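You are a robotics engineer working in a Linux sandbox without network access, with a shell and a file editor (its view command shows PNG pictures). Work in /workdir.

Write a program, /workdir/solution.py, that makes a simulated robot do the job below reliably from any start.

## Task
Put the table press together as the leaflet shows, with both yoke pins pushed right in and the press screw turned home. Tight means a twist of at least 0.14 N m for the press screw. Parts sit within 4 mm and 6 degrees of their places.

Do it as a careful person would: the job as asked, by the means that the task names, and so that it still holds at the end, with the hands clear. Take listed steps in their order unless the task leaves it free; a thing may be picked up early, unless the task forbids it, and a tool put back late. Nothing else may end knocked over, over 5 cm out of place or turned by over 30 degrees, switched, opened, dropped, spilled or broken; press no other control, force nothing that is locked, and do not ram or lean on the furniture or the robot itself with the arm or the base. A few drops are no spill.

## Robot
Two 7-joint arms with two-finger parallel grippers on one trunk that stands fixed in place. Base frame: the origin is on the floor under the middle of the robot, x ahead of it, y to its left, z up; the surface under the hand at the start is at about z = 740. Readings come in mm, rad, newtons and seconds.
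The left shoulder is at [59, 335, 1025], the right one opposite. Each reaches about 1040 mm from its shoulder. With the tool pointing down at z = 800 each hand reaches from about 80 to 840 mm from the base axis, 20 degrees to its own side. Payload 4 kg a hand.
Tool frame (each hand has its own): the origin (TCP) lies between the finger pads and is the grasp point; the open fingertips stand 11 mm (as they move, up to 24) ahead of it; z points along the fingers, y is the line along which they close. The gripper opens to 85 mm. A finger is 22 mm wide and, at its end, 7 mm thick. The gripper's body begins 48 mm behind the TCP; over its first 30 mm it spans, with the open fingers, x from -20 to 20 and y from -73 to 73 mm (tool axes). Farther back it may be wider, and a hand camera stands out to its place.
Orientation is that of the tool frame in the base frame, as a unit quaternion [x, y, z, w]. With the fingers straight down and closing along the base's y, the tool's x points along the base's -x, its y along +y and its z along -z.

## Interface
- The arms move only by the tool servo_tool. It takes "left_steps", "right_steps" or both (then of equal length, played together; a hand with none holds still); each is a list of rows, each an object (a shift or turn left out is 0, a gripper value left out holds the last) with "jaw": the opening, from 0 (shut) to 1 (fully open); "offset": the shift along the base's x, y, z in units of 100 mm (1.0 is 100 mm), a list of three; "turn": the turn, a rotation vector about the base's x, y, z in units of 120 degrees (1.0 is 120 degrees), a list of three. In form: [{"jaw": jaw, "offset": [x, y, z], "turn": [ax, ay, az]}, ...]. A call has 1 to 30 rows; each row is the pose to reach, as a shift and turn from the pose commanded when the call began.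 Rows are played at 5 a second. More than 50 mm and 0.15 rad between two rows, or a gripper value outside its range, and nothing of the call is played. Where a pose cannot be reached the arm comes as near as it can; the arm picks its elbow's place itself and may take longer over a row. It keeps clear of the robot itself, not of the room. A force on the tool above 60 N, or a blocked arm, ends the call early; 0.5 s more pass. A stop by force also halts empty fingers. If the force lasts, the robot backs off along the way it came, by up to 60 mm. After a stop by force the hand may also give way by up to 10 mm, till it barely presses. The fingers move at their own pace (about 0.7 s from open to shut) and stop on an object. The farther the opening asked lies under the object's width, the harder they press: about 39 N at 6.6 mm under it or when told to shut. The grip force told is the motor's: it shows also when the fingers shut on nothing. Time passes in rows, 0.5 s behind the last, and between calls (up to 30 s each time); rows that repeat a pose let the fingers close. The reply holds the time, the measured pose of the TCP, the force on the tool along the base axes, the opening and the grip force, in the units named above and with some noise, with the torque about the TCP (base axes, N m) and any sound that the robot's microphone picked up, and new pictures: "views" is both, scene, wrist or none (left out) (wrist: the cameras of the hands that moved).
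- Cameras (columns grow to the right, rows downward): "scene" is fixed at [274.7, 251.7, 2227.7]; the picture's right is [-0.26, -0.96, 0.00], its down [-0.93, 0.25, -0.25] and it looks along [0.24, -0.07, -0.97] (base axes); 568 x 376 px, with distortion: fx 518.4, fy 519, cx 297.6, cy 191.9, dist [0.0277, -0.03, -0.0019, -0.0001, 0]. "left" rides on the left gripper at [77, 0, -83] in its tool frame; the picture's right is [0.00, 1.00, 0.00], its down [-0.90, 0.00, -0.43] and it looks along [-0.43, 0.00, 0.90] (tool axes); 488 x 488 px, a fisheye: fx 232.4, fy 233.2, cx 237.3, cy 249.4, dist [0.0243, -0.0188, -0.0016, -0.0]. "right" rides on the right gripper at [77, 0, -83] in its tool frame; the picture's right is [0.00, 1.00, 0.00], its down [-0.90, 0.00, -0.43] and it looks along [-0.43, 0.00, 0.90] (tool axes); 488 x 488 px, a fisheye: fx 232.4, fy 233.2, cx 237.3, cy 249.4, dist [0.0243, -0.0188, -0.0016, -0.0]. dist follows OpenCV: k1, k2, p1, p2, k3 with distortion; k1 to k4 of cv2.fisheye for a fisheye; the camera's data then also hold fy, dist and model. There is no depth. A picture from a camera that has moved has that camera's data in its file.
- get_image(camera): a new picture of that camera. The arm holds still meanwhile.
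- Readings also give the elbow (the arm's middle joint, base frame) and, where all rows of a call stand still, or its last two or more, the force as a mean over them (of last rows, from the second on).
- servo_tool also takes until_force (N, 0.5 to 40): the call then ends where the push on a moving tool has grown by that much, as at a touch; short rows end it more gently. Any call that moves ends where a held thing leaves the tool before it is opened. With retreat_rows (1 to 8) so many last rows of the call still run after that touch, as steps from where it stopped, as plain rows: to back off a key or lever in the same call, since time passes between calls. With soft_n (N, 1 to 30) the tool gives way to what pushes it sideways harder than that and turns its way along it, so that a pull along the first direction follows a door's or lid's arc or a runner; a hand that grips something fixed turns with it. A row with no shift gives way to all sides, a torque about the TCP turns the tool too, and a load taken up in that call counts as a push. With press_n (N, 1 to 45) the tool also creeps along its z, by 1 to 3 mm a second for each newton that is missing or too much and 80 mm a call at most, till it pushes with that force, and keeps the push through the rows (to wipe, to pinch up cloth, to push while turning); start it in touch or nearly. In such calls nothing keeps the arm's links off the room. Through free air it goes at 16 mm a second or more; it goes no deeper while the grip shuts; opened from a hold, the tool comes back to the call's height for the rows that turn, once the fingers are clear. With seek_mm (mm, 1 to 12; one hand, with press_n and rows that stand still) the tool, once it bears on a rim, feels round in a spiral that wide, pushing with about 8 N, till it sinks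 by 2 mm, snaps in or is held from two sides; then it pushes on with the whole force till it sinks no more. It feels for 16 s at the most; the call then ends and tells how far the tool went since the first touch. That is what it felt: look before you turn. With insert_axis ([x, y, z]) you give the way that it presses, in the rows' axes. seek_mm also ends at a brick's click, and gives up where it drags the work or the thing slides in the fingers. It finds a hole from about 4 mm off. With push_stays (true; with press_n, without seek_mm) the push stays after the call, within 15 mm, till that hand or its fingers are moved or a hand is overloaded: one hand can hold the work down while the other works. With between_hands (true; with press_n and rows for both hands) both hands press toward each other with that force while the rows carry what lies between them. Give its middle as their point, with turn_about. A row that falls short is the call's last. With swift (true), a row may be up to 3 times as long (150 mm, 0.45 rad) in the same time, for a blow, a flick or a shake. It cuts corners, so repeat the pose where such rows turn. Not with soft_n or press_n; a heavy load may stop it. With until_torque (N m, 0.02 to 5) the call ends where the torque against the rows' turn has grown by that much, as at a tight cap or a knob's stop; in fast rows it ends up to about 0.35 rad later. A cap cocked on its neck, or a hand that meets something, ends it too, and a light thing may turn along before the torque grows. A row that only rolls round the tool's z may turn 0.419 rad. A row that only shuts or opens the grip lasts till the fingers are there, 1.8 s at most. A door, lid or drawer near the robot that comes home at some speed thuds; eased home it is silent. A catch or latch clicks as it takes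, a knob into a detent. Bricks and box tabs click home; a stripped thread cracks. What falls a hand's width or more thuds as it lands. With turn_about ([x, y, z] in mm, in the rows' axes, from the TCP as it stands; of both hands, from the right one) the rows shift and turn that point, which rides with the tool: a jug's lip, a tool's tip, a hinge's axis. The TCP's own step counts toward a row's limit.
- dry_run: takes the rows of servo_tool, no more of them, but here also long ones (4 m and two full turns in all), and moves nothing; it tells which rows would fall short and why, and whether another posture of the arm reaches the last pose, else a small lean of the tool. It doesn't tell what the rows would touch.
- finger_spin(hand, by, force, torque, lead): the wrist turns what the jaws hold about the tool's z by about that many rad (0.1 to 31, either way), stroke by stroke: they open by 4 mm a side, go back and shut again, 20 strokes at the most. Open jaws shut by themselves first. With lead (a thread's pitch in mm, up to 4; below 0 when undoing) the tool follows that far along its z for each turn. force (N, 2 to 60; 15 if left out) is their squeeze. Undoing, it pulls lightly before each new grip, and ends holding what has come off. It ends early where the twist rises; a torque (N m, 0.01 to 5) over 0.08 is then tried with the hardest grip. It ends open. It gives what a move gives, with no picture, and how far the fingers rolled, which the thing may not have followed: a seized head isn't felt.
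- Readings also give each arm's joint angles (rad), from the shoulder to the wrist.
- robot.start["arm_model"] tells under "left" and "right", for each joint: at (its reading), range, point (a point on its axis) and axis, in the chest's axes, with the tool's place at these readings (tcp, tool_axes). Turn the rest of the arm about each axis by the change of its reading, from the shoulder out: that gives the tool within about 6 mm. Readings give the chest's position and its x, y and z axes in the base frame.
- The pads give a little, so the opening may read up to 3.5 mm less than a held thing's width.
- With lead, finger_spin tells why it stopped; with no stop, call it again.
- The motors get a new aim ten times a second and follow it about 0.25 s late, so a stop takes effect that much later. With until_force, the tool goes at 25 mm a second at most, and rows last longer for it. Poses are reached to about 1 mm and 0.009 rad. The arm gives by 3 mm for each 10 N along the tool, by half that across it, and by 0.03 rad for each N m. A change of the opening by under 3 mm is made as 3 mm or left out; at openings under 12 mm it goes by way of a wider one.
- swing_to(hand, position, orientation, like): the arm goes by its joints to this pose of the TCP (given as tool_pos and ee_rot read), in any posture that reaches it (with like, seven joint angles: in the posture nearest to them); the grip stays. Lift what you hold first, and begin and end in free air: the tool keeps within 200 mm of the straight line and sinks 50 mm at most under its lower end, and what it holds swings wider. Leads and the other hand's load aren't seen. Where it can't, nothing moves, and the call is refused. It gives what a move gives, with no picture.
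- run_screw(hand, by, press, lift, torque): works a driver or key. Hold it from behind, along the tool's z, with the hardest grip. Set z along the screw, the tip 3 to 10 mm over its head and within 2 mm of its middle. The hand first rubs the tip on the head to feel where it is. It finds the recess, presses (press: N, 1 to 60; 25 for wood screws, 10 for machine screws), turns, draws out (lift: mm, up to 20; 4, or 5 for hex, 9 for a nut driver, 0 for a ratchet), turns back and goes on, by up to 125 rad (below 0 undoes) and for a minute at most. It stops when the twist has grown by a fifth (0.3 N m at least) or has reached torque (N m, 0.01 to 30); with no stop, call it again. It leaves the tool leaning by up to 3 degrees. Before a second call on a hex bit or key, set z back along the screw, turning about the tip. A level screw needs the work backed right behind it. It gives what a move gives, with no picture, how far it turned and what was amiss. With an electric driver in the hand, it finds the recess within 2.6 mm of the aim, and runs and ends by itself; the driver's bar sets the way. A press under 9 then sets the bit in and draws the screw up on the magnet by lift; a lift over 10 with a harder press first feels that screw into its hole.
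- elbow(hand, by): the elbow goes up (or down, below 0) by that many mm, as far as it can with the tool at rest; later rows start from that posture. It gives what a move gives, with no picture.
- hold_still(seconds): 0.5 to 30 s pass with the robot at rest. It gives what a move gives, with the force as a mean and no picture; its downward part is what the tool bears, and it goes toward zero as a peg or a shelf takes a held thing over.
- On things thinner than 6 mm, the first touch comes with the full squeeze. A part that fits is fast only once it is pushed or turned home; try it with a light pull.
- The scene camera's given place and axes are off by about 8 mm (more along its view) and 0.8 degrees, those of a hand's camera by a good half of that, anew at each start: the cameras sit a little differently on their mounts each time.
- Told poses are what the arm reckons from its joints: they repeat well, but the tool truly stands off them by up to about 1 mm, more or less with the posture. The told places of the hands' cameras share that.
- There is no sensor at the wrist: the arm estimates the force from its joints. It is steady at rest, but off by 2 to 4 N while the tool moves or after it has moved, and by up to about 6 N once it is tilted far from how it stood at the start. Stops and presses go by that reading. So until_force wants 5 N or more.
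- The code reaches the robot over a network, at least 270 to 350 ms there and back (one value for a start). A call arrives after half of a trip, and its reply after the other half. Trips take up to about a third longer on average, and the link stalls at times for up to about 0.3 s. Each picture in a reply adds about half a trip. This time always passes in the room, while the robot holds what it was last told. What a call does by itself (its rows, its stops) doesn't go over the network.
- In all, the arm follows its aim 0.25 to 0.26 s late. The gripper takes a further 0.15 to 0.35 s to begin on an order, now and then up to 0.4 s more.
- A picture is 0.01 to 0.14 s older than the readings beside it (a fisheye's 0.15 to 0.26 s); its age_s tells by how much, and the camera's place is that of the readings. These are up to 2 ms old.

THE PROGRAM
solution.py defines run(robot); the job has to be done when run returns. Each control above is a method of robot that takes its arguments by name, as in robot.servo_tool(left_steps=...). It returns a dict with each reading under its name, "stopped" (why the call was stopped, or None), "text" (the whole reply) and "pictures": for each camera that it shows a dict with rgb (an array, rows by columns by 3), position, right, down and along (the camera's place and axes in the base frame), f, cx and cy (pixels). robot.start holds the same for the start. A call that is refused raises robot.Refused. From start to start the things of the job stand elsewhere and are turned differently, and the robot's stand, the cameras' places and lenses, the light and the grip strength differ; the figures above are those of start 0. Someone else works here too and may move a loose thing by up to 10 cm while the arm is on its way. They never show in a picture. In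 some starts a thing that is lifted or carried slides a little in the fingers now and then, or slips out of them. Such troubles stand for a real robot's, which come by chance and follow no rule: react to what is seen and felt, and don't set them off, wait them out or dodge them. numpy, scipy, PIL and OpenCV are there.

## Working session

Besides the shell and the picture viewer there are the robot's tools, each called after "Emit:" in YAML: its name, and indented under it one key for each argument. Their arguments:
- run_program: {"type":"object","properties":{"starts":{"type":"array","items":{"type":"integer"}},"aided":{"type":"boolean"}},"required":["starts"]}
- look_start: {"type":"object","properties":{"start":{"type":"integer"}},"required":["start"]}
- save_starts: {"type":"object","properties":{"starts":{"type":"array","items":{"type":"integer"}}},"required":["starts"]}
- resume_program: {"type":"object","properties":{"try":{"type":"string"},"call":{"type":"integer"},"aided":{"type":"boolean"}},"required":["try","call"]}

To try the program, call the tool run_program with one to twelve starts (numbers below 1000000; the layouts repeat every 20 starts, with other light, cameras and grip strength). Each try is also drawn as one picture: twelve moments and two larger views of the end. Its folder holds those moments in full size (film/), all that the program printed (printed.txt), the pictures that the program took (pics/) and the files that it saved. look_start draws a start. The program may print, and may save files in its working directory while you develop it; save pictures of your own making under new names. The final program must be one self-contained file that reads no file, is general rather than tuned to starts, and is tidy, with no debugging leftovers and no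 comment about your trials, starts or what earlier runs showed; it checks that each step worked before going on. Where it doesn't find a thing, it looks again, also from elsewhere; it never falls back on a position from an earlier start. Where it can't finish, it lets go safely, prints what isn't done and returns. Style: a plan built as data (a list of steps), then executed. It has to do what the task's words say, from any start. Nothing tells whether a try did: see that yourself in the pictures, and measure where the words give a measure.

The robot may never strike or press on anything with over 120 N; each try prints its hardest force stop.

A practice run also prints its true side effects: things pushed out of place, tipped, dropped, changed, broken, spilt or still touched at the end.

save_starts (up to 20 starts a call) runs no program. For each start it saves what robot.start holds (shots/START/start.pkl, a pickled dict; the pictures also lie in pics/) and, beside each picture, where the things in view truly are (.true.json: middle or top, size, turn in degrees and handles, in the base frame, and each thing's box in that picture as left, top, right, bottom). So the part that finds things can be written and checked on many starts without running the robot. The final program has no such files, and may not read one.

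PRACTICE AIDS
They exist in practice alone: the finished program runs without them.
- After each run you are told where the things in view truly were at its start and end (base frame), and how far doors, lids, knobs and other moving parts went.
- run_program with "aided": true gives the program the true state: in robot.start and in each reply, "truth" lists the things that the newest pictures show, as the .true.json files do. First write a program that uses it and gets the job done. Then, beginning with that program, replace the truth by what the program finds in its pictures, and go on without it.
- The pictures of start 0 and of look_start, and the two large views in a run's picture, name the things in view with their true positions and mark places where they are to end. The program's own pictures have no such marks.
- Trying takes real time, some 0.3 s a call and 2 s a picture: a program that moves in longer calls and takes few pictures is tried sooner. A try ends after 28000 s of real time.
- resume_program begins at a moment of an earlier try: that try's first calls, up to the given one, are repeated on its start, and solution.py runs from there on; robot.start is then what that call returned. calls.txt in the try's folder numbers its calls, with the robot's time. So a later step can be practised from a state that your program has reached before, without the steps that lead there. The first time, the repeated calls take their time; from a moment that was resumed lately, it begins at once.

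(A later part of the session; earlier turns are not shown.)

```bash
cd /workdir; ls; ls src dev runs; wc -l src/* ; cat dev/build.sh; cat src/10_geometry.py src/20_chain.py src/25_solids.py
```

```text
__pycache__
dev
pics
runs
shots
solution.py
src
start0
v
dev:
build.sh
core.py
devtools.py
embed.py
explib.py
fit0.py
fit1.py
geo.py
kin.py
ld.py
m_hoop.py
m_self.py
m_stave.py
m_survey.py
mont.py
mount17.pkl
mount2.pkl
off.py
t_core.py

runs:
002_start7
003_start7
004_start17
004_start2
005_start2
006_start20
006_start24
007_start24
008_start20
008_start21
008_start22
008_start23
008_start25
008_start26
008_start27
008_start28
008_start29
008_start30
009_start31
009_start32
009_start33
009_start34
009_start35
009_start36
009_start37
009_start38
009_start39
010_start20
011_start21
011_start23
011_start34
012_start21
012_start25
012_start34
013_start25

src:
10_geometry.py
20_chain.py
25_solids.py
30_vision.py
40_hand.py
50_base.py
60_parts.py
70_bench.py
  113 src/10_geometry.py
   65 src/20_chain.py
   60 src/25_solids.py
  335 src/30_vision.py
  198 src/40_hand.py
   90 src/50_base.py
  145 src/60_parts.py
   61 src/70_bench.py
 1067 total
#!/bin/bash
# build.sh [dev main]
cd /workdir; cat src/[0-9]*.py > dev/core.py
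if [ -n "$1" ]; then cat src/[0-9]*.py dev/devtools.py "$1" > solution.py; else cat src/[0-9]*.py > solution.py; fi
python3 -m py_compile solution.py
"""Puts the table press together: staves, hoop, plate, yoke, pins and screw.

Lengths are in mm and angles in degrees unless a name says otherwise.
A pose is a 4 x 4 matrix in the robot's base frame.
"""
import functools
import itertools
from dataclasses import dataclass, field

import cv2
import numpy as np
from scipy.ndimage import map_coordinates
from scipy.optimize import least_squares, linear_sum_assignment
from scipy.spatial.transform import Rotation


class Failed(Exception):
    """A step did not work."""


# ---------------------------------------------------------------- geometry

X, Y, Z = np.eye(3)


def unit(v):
    v = np.asarray(v, float)
    return v / (np.linalg.norm(v, axis=-1, keepdims=True) + 1e-12)


def length(v):
    return float(np.linalg.norm(v))


def wrap(angle, period=360.0):
    return (angle + period / 2) % period - period / 2


def rotation(rotvec):
    return cv2.Rodrigues(np.asarray(rotvec, float))[0]


def rotvec(matrix):
    return Rotation.from_matrix(matrix).as_rotvec()


def pose(position=(0, 0, 0), axes=None):
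    result = np.eye(4)
    result[:3, 3] = position
    if axes is not None:
        result[:3, :3] = axes
    return result


def shift(x=0.0, y=0.0, z=0.0):
    return pose((x, y, z))


def turn(axis, angle):
    return pose(axes=rotation(np.radians(angle) * np.asarray(axis, float)))


def flat(x, y, z, yaw=0.0):
    """An upright pose."""
    return shift(x, y, z) @ turn(Z, yaw)


def frame(position, x_hint, z_axis):
    """The pose with this z axis, and with its x axis as near the hint as can be."""
    z_axis = unit(z_axis)
    y_axis = unit(np.cross(z_axis, x_hint))
    return pose(position, np.column_stack([np.cross(y_axis, z_axis), y_axis, z_axis]))


def inverse(p):
    return pose(-p[:3, 3] @ p[:3, :3], p[:3, :3].T)


def apply(p, points):
    return np.asarray(points, float) @ p[:3, :3].T + p[:3, 3]


def nudged(p, step):
    """The pose shifted by step[:3] and turned by step[3:], both in its own axes."""
    return p @ pose(step[:3], rotation(np.radians(step[3:])))


def gap(a, b):
    """Distance and angle between two poses."""
    return length(a[:3, 3] - b[:3, 3]), np.degrees(length(rotvec(a[:3, :3].T @ b[:3, :3])))


def heading(v):
    return float(np.degrees(np.arctan2(v[1], v[0])))


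def angle_between(a, b):
    return float(np.degrees(np.arccos(np.clip(unit(a) @ unit(b), -1, 1))))


FINGERS_DOWN = turn(Y, 180)


def tool_pose(position, yaw=0.0, lean=(0.0, 0.0)):
    """Fingers down, camera looking toward yaw, then the fingertips leant toward lean (x, y)."""
    return shift(*position) @ turn(np.array([lean[1], -lean[0], 0.0]), 1) @ turn(Z, yaw) @ FINGERS_DOWN


def yaw_and_lean(p):
    """The inverse of tool_pose."""
    lean = unit(p[:2, 2]) * angle_between(p[:3, 2], -Z)
    upright = turn(np.array([lean[1], -lean[0], 0.0]), -1) @ p
    return heading(-upright[:3, 0]), lean


# ---------------------------------------------------------------- the arms

WRIST_BEHIND_TCP = 309.5
EASY_REACH = (300.0, 712.0)


class Chain:
    """One arm's kinematics, to foresee which moves it can make."""

    def __init__(self, start, name):
        model = start["arm_model"][name]
        chest = pose(start["chest position"], np.array(start["chest axes"]).T)
        self.zero = np.array(model["at"])
        self.low, self.high = np.array(model["range"]).T
        self.points = apply(chest, model["point"])
        self.axes = unit(np.array(model["axis"]) @ chest[:3, :3].T)
        self.tool = chest @ frame(model["tcp"], model["tool_axes"][0], model["tool_axes"][2])
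        self.shoulder = np.array([*self.points[0][:2], self.points[1][2]])

    def forward(self, joints):
        """The tool's pose, and each joint's point and axis."""
        axes, origin = np.eye(3), np.zeros(3)
        points, directions = np.empty((7, 3)), np.empty((7, 3))
        for i in range(7):
            points[i] = axes @ self.points[i] + origin
            directions[i] = axes @ self.axes[i]
            axes = axes @ rotation(self.axes[i] * (joints[i] - self.zero[i]))
            origin = points[i] - axes @ self.points[i]
        return pose(origin, axes) @ self.tool, points, directions

    def follow(self, joints, poses):
        """The joint angles along a row of near poses; None if the arm cannot follow."""
        joints, track = np.array(joints, float), []
        for goal in poses:
            for _ in range(8):
                tool, points, axes = self.forward(joints)
                error = np.r_[(goal[:3, 3] - tool[:3, 3]) / 300, rotvec(goal[:3, :3] @ tool[:3, :3].T)]
                if length(error) < 0.004:
                    break
                jacobian = np.vstack([np.cross(axes, tool[:3, 3] - points).T / 300, axes.T])
                joints = joints + jacobian.T @ np.linalg.solve(jacobian @ jacobian.T + 1e-3 * np.eye(6), error)
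            else:
                return None
            track.append(joints)
        return np.array(track)

    def room(self, joints):
        """How far, in rad, the joints stay from their ends."""
        return float(np.minimum(joints - self.low, self.high - joints).min())

    def strain(self, tool):
        """By how many mm a pose lies outside the arm's easy reach."""
        wrist = tool[:3, 3] - WRIST_BEHIND_TCP * tool[:3, 2]
        distance = length(wrist - self.shoulder)
        return max(0.0, distance - EASY_REACH[1], EASY_REACH[0] - distance)

    def swivel(self, joints):
        """The elbow's angle from straight up, about the line from shoulder to wrist."""
        points = self.forward(joints)[1]
        line = unit(points[5] - self.shoulder)
        up = unit(Z - line * line[2])
        elbow = points[3] - self.shoulder
        return float(np.degrees(np.arctan2(np.cross(up, elbow) @ line, up @ elbow)))


# ---------------------------------------------------------------- keeping clear of things

TABLE = 740.0


@dataclass
class Solid:
    """A box, or a cylinder about its z axis."""
    pose: np.ndarray
    half: tuple
    round: bool = False

    def distance(self, points):
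        local = np.abs(apply(inverse(self.pose), points))
        beyond = local - self.half
        if self.round:
            beyond = np.column_stack([np.hypot(local[:, 0], local[:, 1]) - self.half[0], beyond[:, 2]])
        return np.linalg.norm(beyond.clip(0), axis=1) + beyond.max(1).clip(None, 0)


def box(part, half_x, half_y, low, high):
    return Solid(part @ shift(z=(low + high) / 2), (half_x, half_y, (high - low) / 2))


def cylinder(part, radius, low, high):
    return Solid(part @ shift(z=(low + high) / 2), (radius, radius, (high - low) / 2), True)


def fingertip(opening):
    """How far the fingertips stand ahead of the TCP."""
    return 24.5 - 57.0 * (1 - np.sqrt(1 - ((opening / 2 - 5) / 57.0) ** 2))


@functools.cache
def hand_points(opening):
    """Points on the outside of the gripper, its camera and the wrist, in the tool frame."""
    half, tip = opening / 2, fingertip(opening)
    profile = np.array([(19, 0, -48), (19, 14, -52), (19, half + 3, tip - 46), (11, half, tip - 38), (11, half, tip),
                        (11, half + 8, tip), (11, half + 8, tip - 34), (14, half + 14, tip - 42),
                        (14, half + 32, tip - 44), (14, 65 + opening / 8, -68 - 0.3 * opening), (19, 44, -100)])
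    line = np.vstack([np.linspace(a, b, int(length(b - a) / 5) + 2) for a, b in zip(profile, profile[1:])])
    points = [line * (x, y, 1) for x in (-1, -0.5, 0, 0.5, 1) for y in (-1, 1)]
    points += [[(40 * np.cos(a), 40 * np.sin(a), z)] for a in np.arange(0, 6.28, 0.3) for z in range(-330, -100, 12)]
    for low, high in (((62, -17, -122), (104, 17, -86)), ((38, -48, -173), (80, 48, -149)), ((-58, -17, -126), (-35, 17, -86))):
        points.append(list(itertools.product(*(np.linspace(a, b, int((b - a) / 10) + 2) for a, b in zip(low, high)))))
    return np.vstack(points)


def clearance(points, solids):
    """The least distance of some points from the table and from these solids."""
    middle = (points.min(0) + points.max(0)) / 2
    spread = length(points.max(0) - middle)
    near = [solid for solid in solids if solid.distance(middle[None])[0] < spread + 30]
    return min([points[:, 2].min() - TABLE] + [solid.distance(points).min() for solid in near])


def hand_clearance(tool, opening, solids):
    return clearance(apply(tool, hand_points(round(opening))), solids)
```

```bash
cd /workdir; cat src/30_vision.py src/40_hand.py
```

```text
# ---------------------------------------------------------------- pictures

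def finger_boxes(opening):
    """The gripper as boxes (low corner, high corner) in the tool frame."""
    half, tip = opening / 2, fingertip(opening)
    side = [((-11, half, tip - 38), (11, half + 7.5, tip)),
            ((-9, half, tip - 38), (9, half + 14, tip - 14)),
            ((-19, half + 1, -85), (19, half + 34, tip - 37)),
            ((-19, max(7, half - 12), -85), (19, 63 + opening / 8, tip - 50))]
    mirrored = [((lo[0], -hi[1], lo[2]), (hi[0], -lo[1], hi[2])) for lo, hi in side]
    return np.array(side + mirrored + [((-20, -44, -150), (20, 44, -46))], float)


def rays_hit_boxes(eye, points, boxes):
    """For each point, whether a box stands between it and the eye."""
    way = (points - eye)[:, None, :]
    way = np.where(np.abs(way) < 1e-9, 1e-9, way)
    a, b = (boxes[:, 0] - eye) / way, (boxes[:, 1] - eye) / way
    enter, leave = np.minimum(a, b).max(-1), np.maximum(a, b).min(-1)
    return ((enter < leave) & (enter < 1) & (leave > 0)).any(-1)


def unhidden(eye, outline, solids):
    """The points of an outline that none of these solids hides from the eye."""
    for solid in solids:
        local, half = inverse(solid.pose), np.array(solid.half)
        outline = outline[~rays_hit_boxes(apply(local, eye), apply(local, outline[:, :3]), np.array([[-half, half]]))]
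    return outline


class View:
    """A picture of a hand camera, with the pose of the tool that carried it."""

    def __init__(self, picture, tool, opening, mount):
        self.rgb = np.asarray(picture["rgb"], np.float32)
        self.smooth = cv2.GaussianBlur(self.rgb, (0, 0), 0.8)
        self.tool, self.opening, self.mount = tool, opening, mount
        self.told = inverse(tool) @ frame(picture["position"], picture["right"], picture["along"])
        self.focal = np.array([picture["f"], picture.get("fy", picture["f"])])
        self.centre = np.array([picture["cx"], picture["cy"]])
        self.bend = np.asarray(picture["dist"], float)
        self.middle = (np.array(self.rgb.shape[1::-1]) - 1) / 2

    def camera(self, offset=None):
        """The camera's pose, with its mount's offset (mm and degrees) put right."""
        return self.tool @ nudged(self.told, self.mount.offset if offset is None else offset)

    @property
    def eye(self):
        return self.camera()[:3, 3]

    def pixels(self, local):
        """Where points given in the camera's own axes appear."""
        radius = np.hypot(local[..., 0], local[..., 1]) + 1e-9
        angle = np.arctan2(radius, local[..., 2])
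        bent = angle * np.polyval([*self.bend[3::-1], 1.0], angle * angle)
        return local[..., :2] * (bent / radius)[..., None] * self.focal + self.centre

    def project(self, points):
        return self.pixels(apply(inverse(self.camera()), points))

    def shows(self, points, margin=1.5):
        """Which points lie in the picture and not behind the gripper."""
        points = np.asarray(points, float)
        row, to_tool = points.reshape(-1, 3), inverse(self.tool)
        boxes = finger_boxes(self.opening) + margin * np.array([[-1], [1]])
        hidden = rays_hit_boxes(apply(to_tool, self.eye), apply(to_tool, row), boxes)
        uv = self.project(row)
        inside = (np.abs(uv - self.middle) < self.middle - 4).all(-1)
        inside &= np.linalg.norm((uv - self.centre) / self.focal, axis=-1) < 1.07
        return (inside & ~hidden).reshape(points.shape[:-1])

    def colours(self, uv):
        """The white-balanced colours at these pixels."""
        row = uv.reshape(-1, 2)
        planes = [map_coordinates(self.rgb[..., c], row.T[::-1], order=3, mode="nearest", prefilter=False)
                  for c in range(3)]
        return np.stack(planes, -1).reshape(*uv.shape[:-1], 3) * self.mount.balance

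    def chart(self, grid):
        """The picture laid onto a grid of points, and where it really shows them."""
        uv = self.project(grid).astype(np.float32)
        coarse = self.shows(grid[::3, ::3], margin=3).astype(np.float32)
        seen = cv2.resize(coarse, grid.shape[1::-1]) > 0.99
        return cv2.remap(self.smooth, uv[..., 0], uv[..., 1], cv2.INTER_LINEAR) * self.mount.balance, seen


@dataclass
class Mount:
    """What is learnt about a hand camera during the job."""
    offset: np.ndarray = field(default_factory=lambda: np.zeros(6))
    balance: np.ndarray = field(default_factory=lambda: np.ones(3, np.float32))


def level_grid(xs, ys, z, step):
    """Points on a level plane; columns follow x and rows follow y."""
    x, y = np.meshgrid(np.arange(xs[0], xs[1], step), np.arange(ys[0], ys[1], step))
    return np.stack([x, y, np.full(x.shape, float(z))], -1)


def grid_around(centre, radius, z, step):
    return level_grid((centre[0] - radius, centre[0] + radius), (centre[1] - radius, centre[1] + radius), z, step)


def evidence(views, tint, grid, rises=(0.0,)):
    """How much of a tint all pictures show on a grid and at these heights above it."""
    total, count = np.zeros(grid.shape[:2], np.float32), np.zeros(grid.shape[:2], np.float32)
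    for view, rise in itertools.product(views, rises):
        rgb, seen = view.chart(grid + rise * Z)
        total += tint(rgb) * seen
        count += seen
    return total / (count + 0.3 * len(rises))


def stencil_axes(radius, step, yaw):
    """Along and across coordinates of a square stencil that is turned by yaw."""
    n = int(radius / step)
    y, x = np.mgrid[-n:n + 1, -n:n + 1] * step
    c, s = np.cos(np.radians(yaw)), np.sin(np.radians(yaw))
    return x * c + y * s, y * c - x * s


def contrast_stencil(inside, outside):
    """Mean of the inside less mean of the outside."""
    return inside / inside.sum() - outside / outside.sum()


def filtered(image, stencil):
    return cv2.filter2D(image.astype(np.float32), -1, stencil.astype(np.float32), borderType=cv2.BORDER_CONSTANT)


def best_match(image, grid, stencils):
    """Score, point and key of the stencil that suits the image best."""
    best = (-np.inf, None, None)
    for key, stencil in stencils:
        scores = filtered(image, stencil)
        at = np.unravel_index(scores.argmax(), scores.shape)
        if scores[at] > best[0]:
            best = (float(scores[at]), grid[at], key)
    return best


def ramp(value, low, high):
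    return np.clip((value - low) / (high - low), 0, 1)


def redness(rgb):
    r, g, b = rgb[..., 0], rgb[..., 1], rgb[..., 2]
    return ramp((r - g) / (r + g + 12), 0.14, 0.22) * ramp((g - b) / (r - g + 1).clip(1), 0.45, 0.25)


def lightness(rgb):
    return np.log((rgb.mean(-1) + 10) / 160)


def greyness(rgb):
    return ramp(np.ptp(rgb, axis=-1) / (rgb.max(-1) + 30), 0.2, 0.1)


def blackness(rgb):
    return ramp(rgb.mean(-1), 125, 65) * ramp((rgb[..., 0] - rgb[..., 2]) / (rgb[..., 0] + 20), 0.18, 0.08)


def steeliness(rgb):
    return greyness(rgb) * ramp(rgb.mean(-1), 60, 130)


def bright_red(rgb):
    return rgb[..., 0] / 100


def oakness(rgb):
    r, g, b = rgb[..., 0], rgb[..., 1], rgb[..., 2]
    return ramp((g - b) / (g + b + 14), 0.13, 0.24) * ramp((r - g) / (r + g + 12), 0.5, 0.38) * ramp(r - g, 0, 8)


def greenness(rgb):
    r, g, b = rgb[..., 0], rgb[..., 1], rgb[..., 2]
    return ramp((g - r) / (g + r + 24), 0.02, 0.07) * ramp((g - b) / (g + b + 24), -0.02, 0.01)


# ---------------------------------------------------------------- fitting outlines to pictures
# An outline is an array with a row for each edge point: the point, the edge's direction,
# and the direction in which the part's own colour lies.

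def straight_edge(a, b, inward, spacing=4.0, trim=2.0):
    a, b = np.asarray(a, float), np.asarray(b, float)
    span = length(b - a)
    count = max(1, int((span - 2 * trim) / spacing) + 1)
    along = np.linspace(trim, span - trim, count) if count > 1 else np.array([span / 2])
    direction = (b - a) / span
    return np.hstack([a + along[:, None] * direction, np.tile([*direction, *inward], (count, 1))])


def round_edge(radius, z, angles, inward=-1.0):
    c, s = np.cos(np.radians(angles)), np.sin(np.radians(angles))
    zero = np.zeros_like(c)
    return np.column_stack([radius * c, radius * s, zero + z, -s, c, zero, inward * c, inward * s, zero])


def rectangle_edges(half_x, half_y, z, inward=-1.0, spacing=4.0):
    return np.vstack([straight_edge((s * half_x, -half_y, z), (s * half_x, half_y, z), inward * s * X, spacing)
                      for s in (1, -1)] +
                     [straight_edge((-half_x, s * half_y, z), (half_x, s * half_y, z), inward * s * Y, spacing)
                      for s in (1, -1)])


def moved(p, outline):
    return np.hstack([apply(p, outline[:, :3]), outline[:, 3:6] @ p[:3, :3].T, outline[:, 6:] @ p[:3, :3].T])


def box_outline(eye, low, high, spacing=(4.0, 4.0, 4.0), rounding=0.0):
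    """The edges of a box that stand against the background."""
    corners, edges = np.array([low, high], float), []
    facing = [[eye[k] < low[k], eye[k] > high[k]] for k in range(3)]
    for along in range(3):
        j, k = (along + 1) % 3, (along + 2) % 3
        for side_j, side_k in itertools.product((0, 1), repeat=2):
            if facing[j][side_j] != facing[k][side_k]:
                a, inward, direction = np.zeros(3), np.zeros(3), np.eye(3)[along]
                a[j], a[k] = corners[side_j, j], corners[side_k, k]
                inward[j], inward[k] = 1 - 2 * side_j, 1 - 2 * side_k
                normal = unit(np.cross(direction, eye - a))
                normal *= np.sign(normal @ inward)
                a += rounding * (inward - normal)
                edges.append(straight_edge(a + low[along] * direction, a + high[along] * direction, normal,
                                           spacing[along], 2.0 + rounding / 2))
    return np.vstack(edges)


def cylinder_outline(eye, radius, low, high, ends=(True, True), spacing=3.0):
    """The edges of a cylinder about the z axis that stand against the background."""
    toward = heading(eye)
    half = np.degrees(np.arccos(min(1.0, radius / max(length(eye[:2]), 1e-6))))
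    edges = [np.zeros((0, 9))]
    if half > 5:
        for side in (toward - half, toward + half):
            out = turn(Z, side)[:3, 0]
            edges.append(straight_edge(radius * out + low * Z, radius * out + high * Z, -out, spacing))
    angles = np.arange(0, 360, min(30.0, np.degrees(spacing / radius)))
    near = np.abs(wrap(angles - toward)) < half
    for wanted, z, sign in ((ends[0], low, -1), (ends[1], high, 1)):
        if wanted:
            rim = round_edge(radius, z, angles[~near if (eye[2] - z) * sign > 0 else near])
            rim[:, 8] = -sign
            edges.append(rim)
    return np.vstack(edges)


@dataclass
class Marks:
    """Where a picture shows the points of an outline."""
    points: np.ndarray
    uv: np.ndarray
    normals: np.ndarray
    expected: int

    def misses(self, view, to_camera):
        return ((view.pixels(apply(to_camera, self.points)) - self.uv) * self.normals).sum(-1)


def find_edges(view, part, outline, reach, tint, camera=None):
    """Looks up to reach pixels to both sides of each outline point for the real edge."""
    outline = outline[view.shows(apply(part, outline[:, :3]))]
    to_camera = inverse(view.camera() if camera is None else camera) @ part
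    uv, ahead, inside = (view.pixels(apply(to_camera, outline[:, :3] + 0.1 * step))
                         for step in (0.0, outline[:, 3:6], outline[:, 6:]))
    along = unit(ahead - uv)
    normals = along[:, ::-1] * [-1, 1]
    normals = normals * np.where(((inside - uv) * normals).sum(-1) < 0, -1, 1)[:, None]
    steps = np.arange(-reach - 2, reach + 2.01, 0.25)
    line = uv[:, None] + steps[:, None] * normals[:, None]
    profile = sum(view.colours(line + k * along[:, None]) for k in (-1, 0, 1)) / 3
    light = (profile.clip(0) / 255) ** 1.6
    slope = np.linalg.norm(light[:, 11:-5] - light[:, 5:-11], axis=-1)
    steps = steps[8:-8]
    score = slope * np.exp(-0.5 * (steps / (1.2 * reach)) ** 2)
    usable = np.linalg.norm(profile[:, 11:-5] - profile[:, 5:-11], axis=-1) > 5
    if tint is not None:
        own = tint(profile)
        change = own[:, 16:] - own[:, :-16]
        score, usable = score * np.clip(change, 0, 0.7), usable & (change > 0.08)
    usable[:, 1:-1] &= (slope[:, 1:-1] >= slope[:, :-2]) & (slope[:, 1:-1] >= slope[:, 2:])
    usable[:, [0, -1]] = False
    found = usable.any(-1)
    rows = np.flatnonzero(found)
    peak = np.where(usable, score, -1).argmax(-1)[found]
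    a, b, c = (slope[rows, peak + k] for k in (-1, 0, 1))
    offset = steps[peak] + 0.25 * (a - c) / (2 * (a - 2 * b + c) - 1e-12)
    return Marks(outline[found, :3], uv[found] + offset[:, None] * normals[found], normals[found], len(outline))


def robust_solve(misses, spread, start, scale):
    """Gauss-Newton on pixel misses that heeds outliers little, with a prior of this spread about zero."""
    value, spread = np.array(start, float), np.asarray(spread, float)
    free = np.flatnonzero(spread > 0)
    for _ in range(5):
        now = misses(value)
        slopes = np.column_stack([(misses(value + 0.01 * np.eye(len(value))[k]) - now) / 0.01 for k in free])
        weighted = slopes.T / (1 + (now / scale) ** 2)
        prior = 1 / spread[free] ** 2
        value[free] -= np.linalg.solve(weighted @ slopes + np.diag(prior), weighted @ now + prior * value[free])
    return value


@dataclass
class Fit:
    pose: np.ndarray
    share: float        # of the outline's points in view, those that were found in their place
    count: int          # how many these are


def fit_outline(views, model, guess, spread, tint=None, reaches=(4, 2.5, 1.5), carried=False):
    """Fits a part's pose to pictures. model(eye) gives its outline as seen from a point in its own frame.

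    spread tells how far the guess may be off along and about the part's axes.
    A carried part's pose is given and returned in the frame of the tool that took the pictures.
    """
    step = np.zeros(6)
    holders = [view.tool if carried else np.eye(4) for view in views]
    cameras = [inverse(view.camera()) @ holder for view, holder in zip(views, holders)]
    for reach in reaches:
        parts = [holder @ nudged(guess, step) for holder in holders]
        marks = [find_edges(view, part, model(apply(inverse(part), view.eye)), reach, tint)
                 for view, part in zip(views, parts)]

        def misses(trial):
            part = nudged(guess, trial)
            return np.concatenate([m.misses(v, c @ part) for m, v, c in zip(marks, views, cameras)])

        step = robust_solve(misses, spread, step, reach / 3.5)
    count = int((np.abs(misses(step)) < 0.8).sum())
    return Fit(nudged(guess, step), count / max(1, sum(m.expected for m in marks)), count)


# ---------------------------------------------------------------- a hand

FULL_OPENING = 85.0
CAMERA_IN_TOOL = np.array([77.0, 0.0, -83.0])
ROW_TURN = 8.0
MAX_ROWS = 30


def straight_path(start, goal, step):
    """Poses from start to goal, no more than a row apart."""
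    distance, angle = gap(start, goal)
    count = max(1, int(np.ceil(max(distance / step, angle / ROW_TURN))))
    swing = rotvec(goal[:3, :3] @ start[:3, :3].T)
    return [pose(start[:3, 3] + (goal[:3, 3] - start[:3, 3]) * share, rotation(swing * share) @ start[:3, :3])
            for share in np.arange(1, count + 1) / count]


def turning_path(start, goal, windings, step):
    """Like straight_path, but the yaw takes so many extra full turns on the way."""
    (yaw, lean), (goal_yaw, goal_lean) = yaw_and_lean(start), yaw_and_lean(goal)
    spin = wrap(goal_yaw - yaw) + 360 * windings
    tilt = length(goal_lean - lean)
    angle = np.hypot(spin, tilt) + abs(spin) * 0.1 * (max(length(lean), length(goal_lean)) > 15)
    count = max(1, int(np.ceil(max(gap(start, goal)[0] / step, angle / (ROW_TURN - 0.8)))))
    return [tool_pose(start[:3, 3] + (goal[:3, 3] - start[:3, 3]) * share, yaw + spin * share,
                      lean + (goal_lean - lean) * share) for share in np.arange(1, count + 1) / count]


def raised(p, height):
    return shift(z=max(0.0, height - p[2, 3])) @ p


class Hand:
    """One arm with its gripper and camera."""

    def __init__(self, robot, name):
        self.robot, self.name = robot, name
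        self.side = 1 if name == "left" else -1
        self.chain = Chain(robot.start, name)
        self.mount = Mount()
        self.read(robot.start)

    def read(self, reply):
        def reading(key):
            return np.array(reply[f"{self.name}_{key}"], float)
        self.pose = pose(reading("tool_pos"), Rotation.from_quat(reading("ee_rot")).as_matrix())
        self.force, self.moment = reading("ft_force"), reading("moment")
        self.opening, self.joints = float(reading("grip_width")), reading("joint angles")
        self.reply = reply
        return reply["stopped"]

    @property
    def at(self):
        return self.pose[:3, 3]

    def call(self, control, **arguments):
        return self.read(getattr(self.robot, control)(hand=self.name, **arguments))

    def play(self, poses, opening=None, **options):
        """Plays poses as rows. Returns why the arm stopped early, or None."""
        while poses:
            count = next((i for i, p in enumerate(poses[:MAX_ROWS]) if gap(self.pose, p)[1] > 170), MAX_ROWS)
            rows = [{"offset": ((p[:3, 3] - self.at) / 100).tolist(),
                     "turn": (rotvec(p[:3, :3] @ self.pose[:3, :3].T) / np.radians(120)).tolist()}
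                    for p in poses[:count]]
            if opening is not None:
                rows[0]["jaw"] = float(np.clip(opening / FULL_OPENING, 0, 1))
            stopped = self.read(self.robot.servo_tool(**{f"{self.name}_steps": rows}, **options))
            reached, poses = poses[:count][-1], poses[count:]
            if stopped:
                return stopped
            if poses:
                if gap(self.pose, reached)[0] > 15 or gap(self.pose, reached)[1] > 6:
                    return "fell short"
                poses = straight_path(self.pose, poses[0], 45) + poses[1:]
        return None

    def move(self, *goals, step=40.0, opening=None, rest=0, **options):
        """Goes straight through the goals, step mm a row."""
        path, last = [], self.pose
        for goal in goals:
            path += straight_path(last, goal, step)
            last = goal
        return self.play(path + [last] * rest, opening, **options)

    def settle(self, goal, within=0.15):
        """Goes to a near pose and corrects what the arm falls short by."""
        for _ in range(3):
            distance, angle = gap(self.pose, goal)
            if distance < within and angle < within / 2:
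                break
            self.move(goal, step=20.0, rest=1)

    def set_opening(self, opening):
        self.play([self.pose] * 2, opening)
        self.play([self.pose])

    def route(self, goal, height, step=40.0, start=None):
        """A path up to this height, across and down to the goal, with its joint angles; None if there is none."""
        tool, joints = start or (self.pose, self.joints)
        top, over = self.eased(raised(tool, height)), self.eased(raised(goal, height))
        up = straight_path(tool, top, step) if top[2, 3] > tool[2, 3] + 1 else []
        down = straight_path(over, goal, step) if over[2, 3] > goal[2, 3] + 1 else []
        spin = wrap(yaw_and_lean(goal)[0] - yaw_and_lean(tool)[0])
        options = []
        for windings in (0, -1, 1):
            if abs(joints[6] - self.side * 0.85 * np.radians(spin + 360 * windings)) > 4.2:
                continue
            path = up + turning_path(top, over, windings, step) + down
            track = self.chain.follow(joints, path)
            if track is None or abs(self.chain.swivel(track[-1])) > 80:
                continue
            if self.chain.room(track) > min(0.06, self.chain.room(joints) - 0.02):
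                options.append((min(self.chain.room(track[-1]), 0.3) - 0.001 * len(path), windings, path, track))
        return max(options)[2:] if options else None

    def posture(self, goal):
        """Joint angles for a pose, with the elbow up and a little outward; None if out of reach."""
        seed = np.array([-0.2, 0.5, -0.6, 1.5, 0.3, 1.2, 0.0])
        tool = self.chain.forward(seed)[0]
        tracks = [self.chain.follow(seed, turning_path(tool, goal, windings, 60.0)) for windings in (0, -1, 1)]
        ends = [track[-1] for track in tracks if track is not None]
        joints = min(ends, key=lambda end: abs(end[6]), default=None)
        if joints is None:
            return None
        for _ in range(40):
            error = self.side * self.chain.swivel(joints) + 12 + 9 * joints[6]
            if abs(error) < 3:
                break
            tool, points, axes = self.chain.forward(joints)
            idle = np.linalg.svd(np.vstack([np.cross(axes, tool[:3, 3] - points).T / 300, axes.T]))[2][-1]
            trials = [joints + sign * 0.08 * idle for sign in (1, -1)]
            trial = min(trials, key=lambda q: abs(self.side * self.chain.swivel(q) + 12 + 9 * q[6]))
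            track = self.chain.follow(trial, [goal])
            if track is None:
                break
            joints = track[-1]
        return joints if self.chain.room(joints) > 0.05 else None

    def swing(self, goal):
        """Goes to a pose high in free air, into the usual posture."""
        joints = self.posture(goal)
        if joints is None:
            raise Failed(f"the {self.name} arm cannot reach {goal[:3, 3].round()}")
        self.call("swing_to", position=goal[:3, 3].tolist(), like=joints.tolist(),
                  orientation=Rotation.from_matrix(goal[:3, :3]).as_quat().tolist())

    def travel(self, goal, height, opening=None, step=40.0):
        """Goes to a pose by way of a safe height."""
        for attempt in range(3):
            found = self.route(goal, height, step)
            if found is None or attempt == 2:
                self.move(self.eased(raised(self.pose, height + 60)), step=step)
                self.swing(self.eased(raised(goal, height + 60)))
                stopped = self.move(self.eased(raised(goal, height)), goal, step=step, opening=opening)
            else:
                stopped = self.play(found[0], opening)
            distance, angle = gap(self.pose, goal)
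            if distance < 5 and angle < 3:
                return
            if stopped and "force" in str(stopped):
                break
        raise Failed(f"the {self.name} hand did not get to {goal[:3, 3].round()}")

    def look(self):
        """A picture of this hand's camera, taken at rest."""
        self.play([self.pose], views="wrist")
        return View(self.reply["pictures"][self.name], self.pose, self.opening, self.mount)

    def outward(self, point):
        """The level direction from the shoulder to a point."""
        return unit((np.asarray(point) - self.chain.shoulder)[:2])

    def eased(self, tool):
        """The pose, leant outward or inward about the TCP as far as the arm's reach needs."""
        way = np.cross([*self.outward(tool[:3, 3]), 0], Z)
        for angle in sorted(range(-40, 70, 2), key=abs):
            leant = pose(tool[:3, 3], turn(way, angle)[:3, :3] @ tool[:3, :3])
            if self.chain.strain(leant) == 0:
                return leant
        return tool

    def awkwardness(self, tool):
        """By how many degrees a pose's yaw comes too near the ends of the last joint."""
        turned = self.side * (yaw_and_lean(tool)[0] - heading(self.outward(tool[:3, 3])))
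        return max(0.0, abs(wrap(turned - 165)) - 130)

    def viewpoint(self, target, yaw, distance, lean=(0.0, 0.0), off_axis=15.0):
        """A pose from which the camera sees the target, leaning as far as the arm's reach needs."""
        sight = turn(Y, -off_axis)[:3, 2]
        for extra in sorted(range(-40, 68, 4), key=abs):
            tool = tool_pose((0, 0, 0), yaw, np.asarray(lean) + extra * self.outward(target))
            tool = shift(*(target - apply(tool, CAMERA_IN_TOOL + distance * sight))) @ tool
            if self.chain.strain(tool) == 0:
                break
        return tool
```

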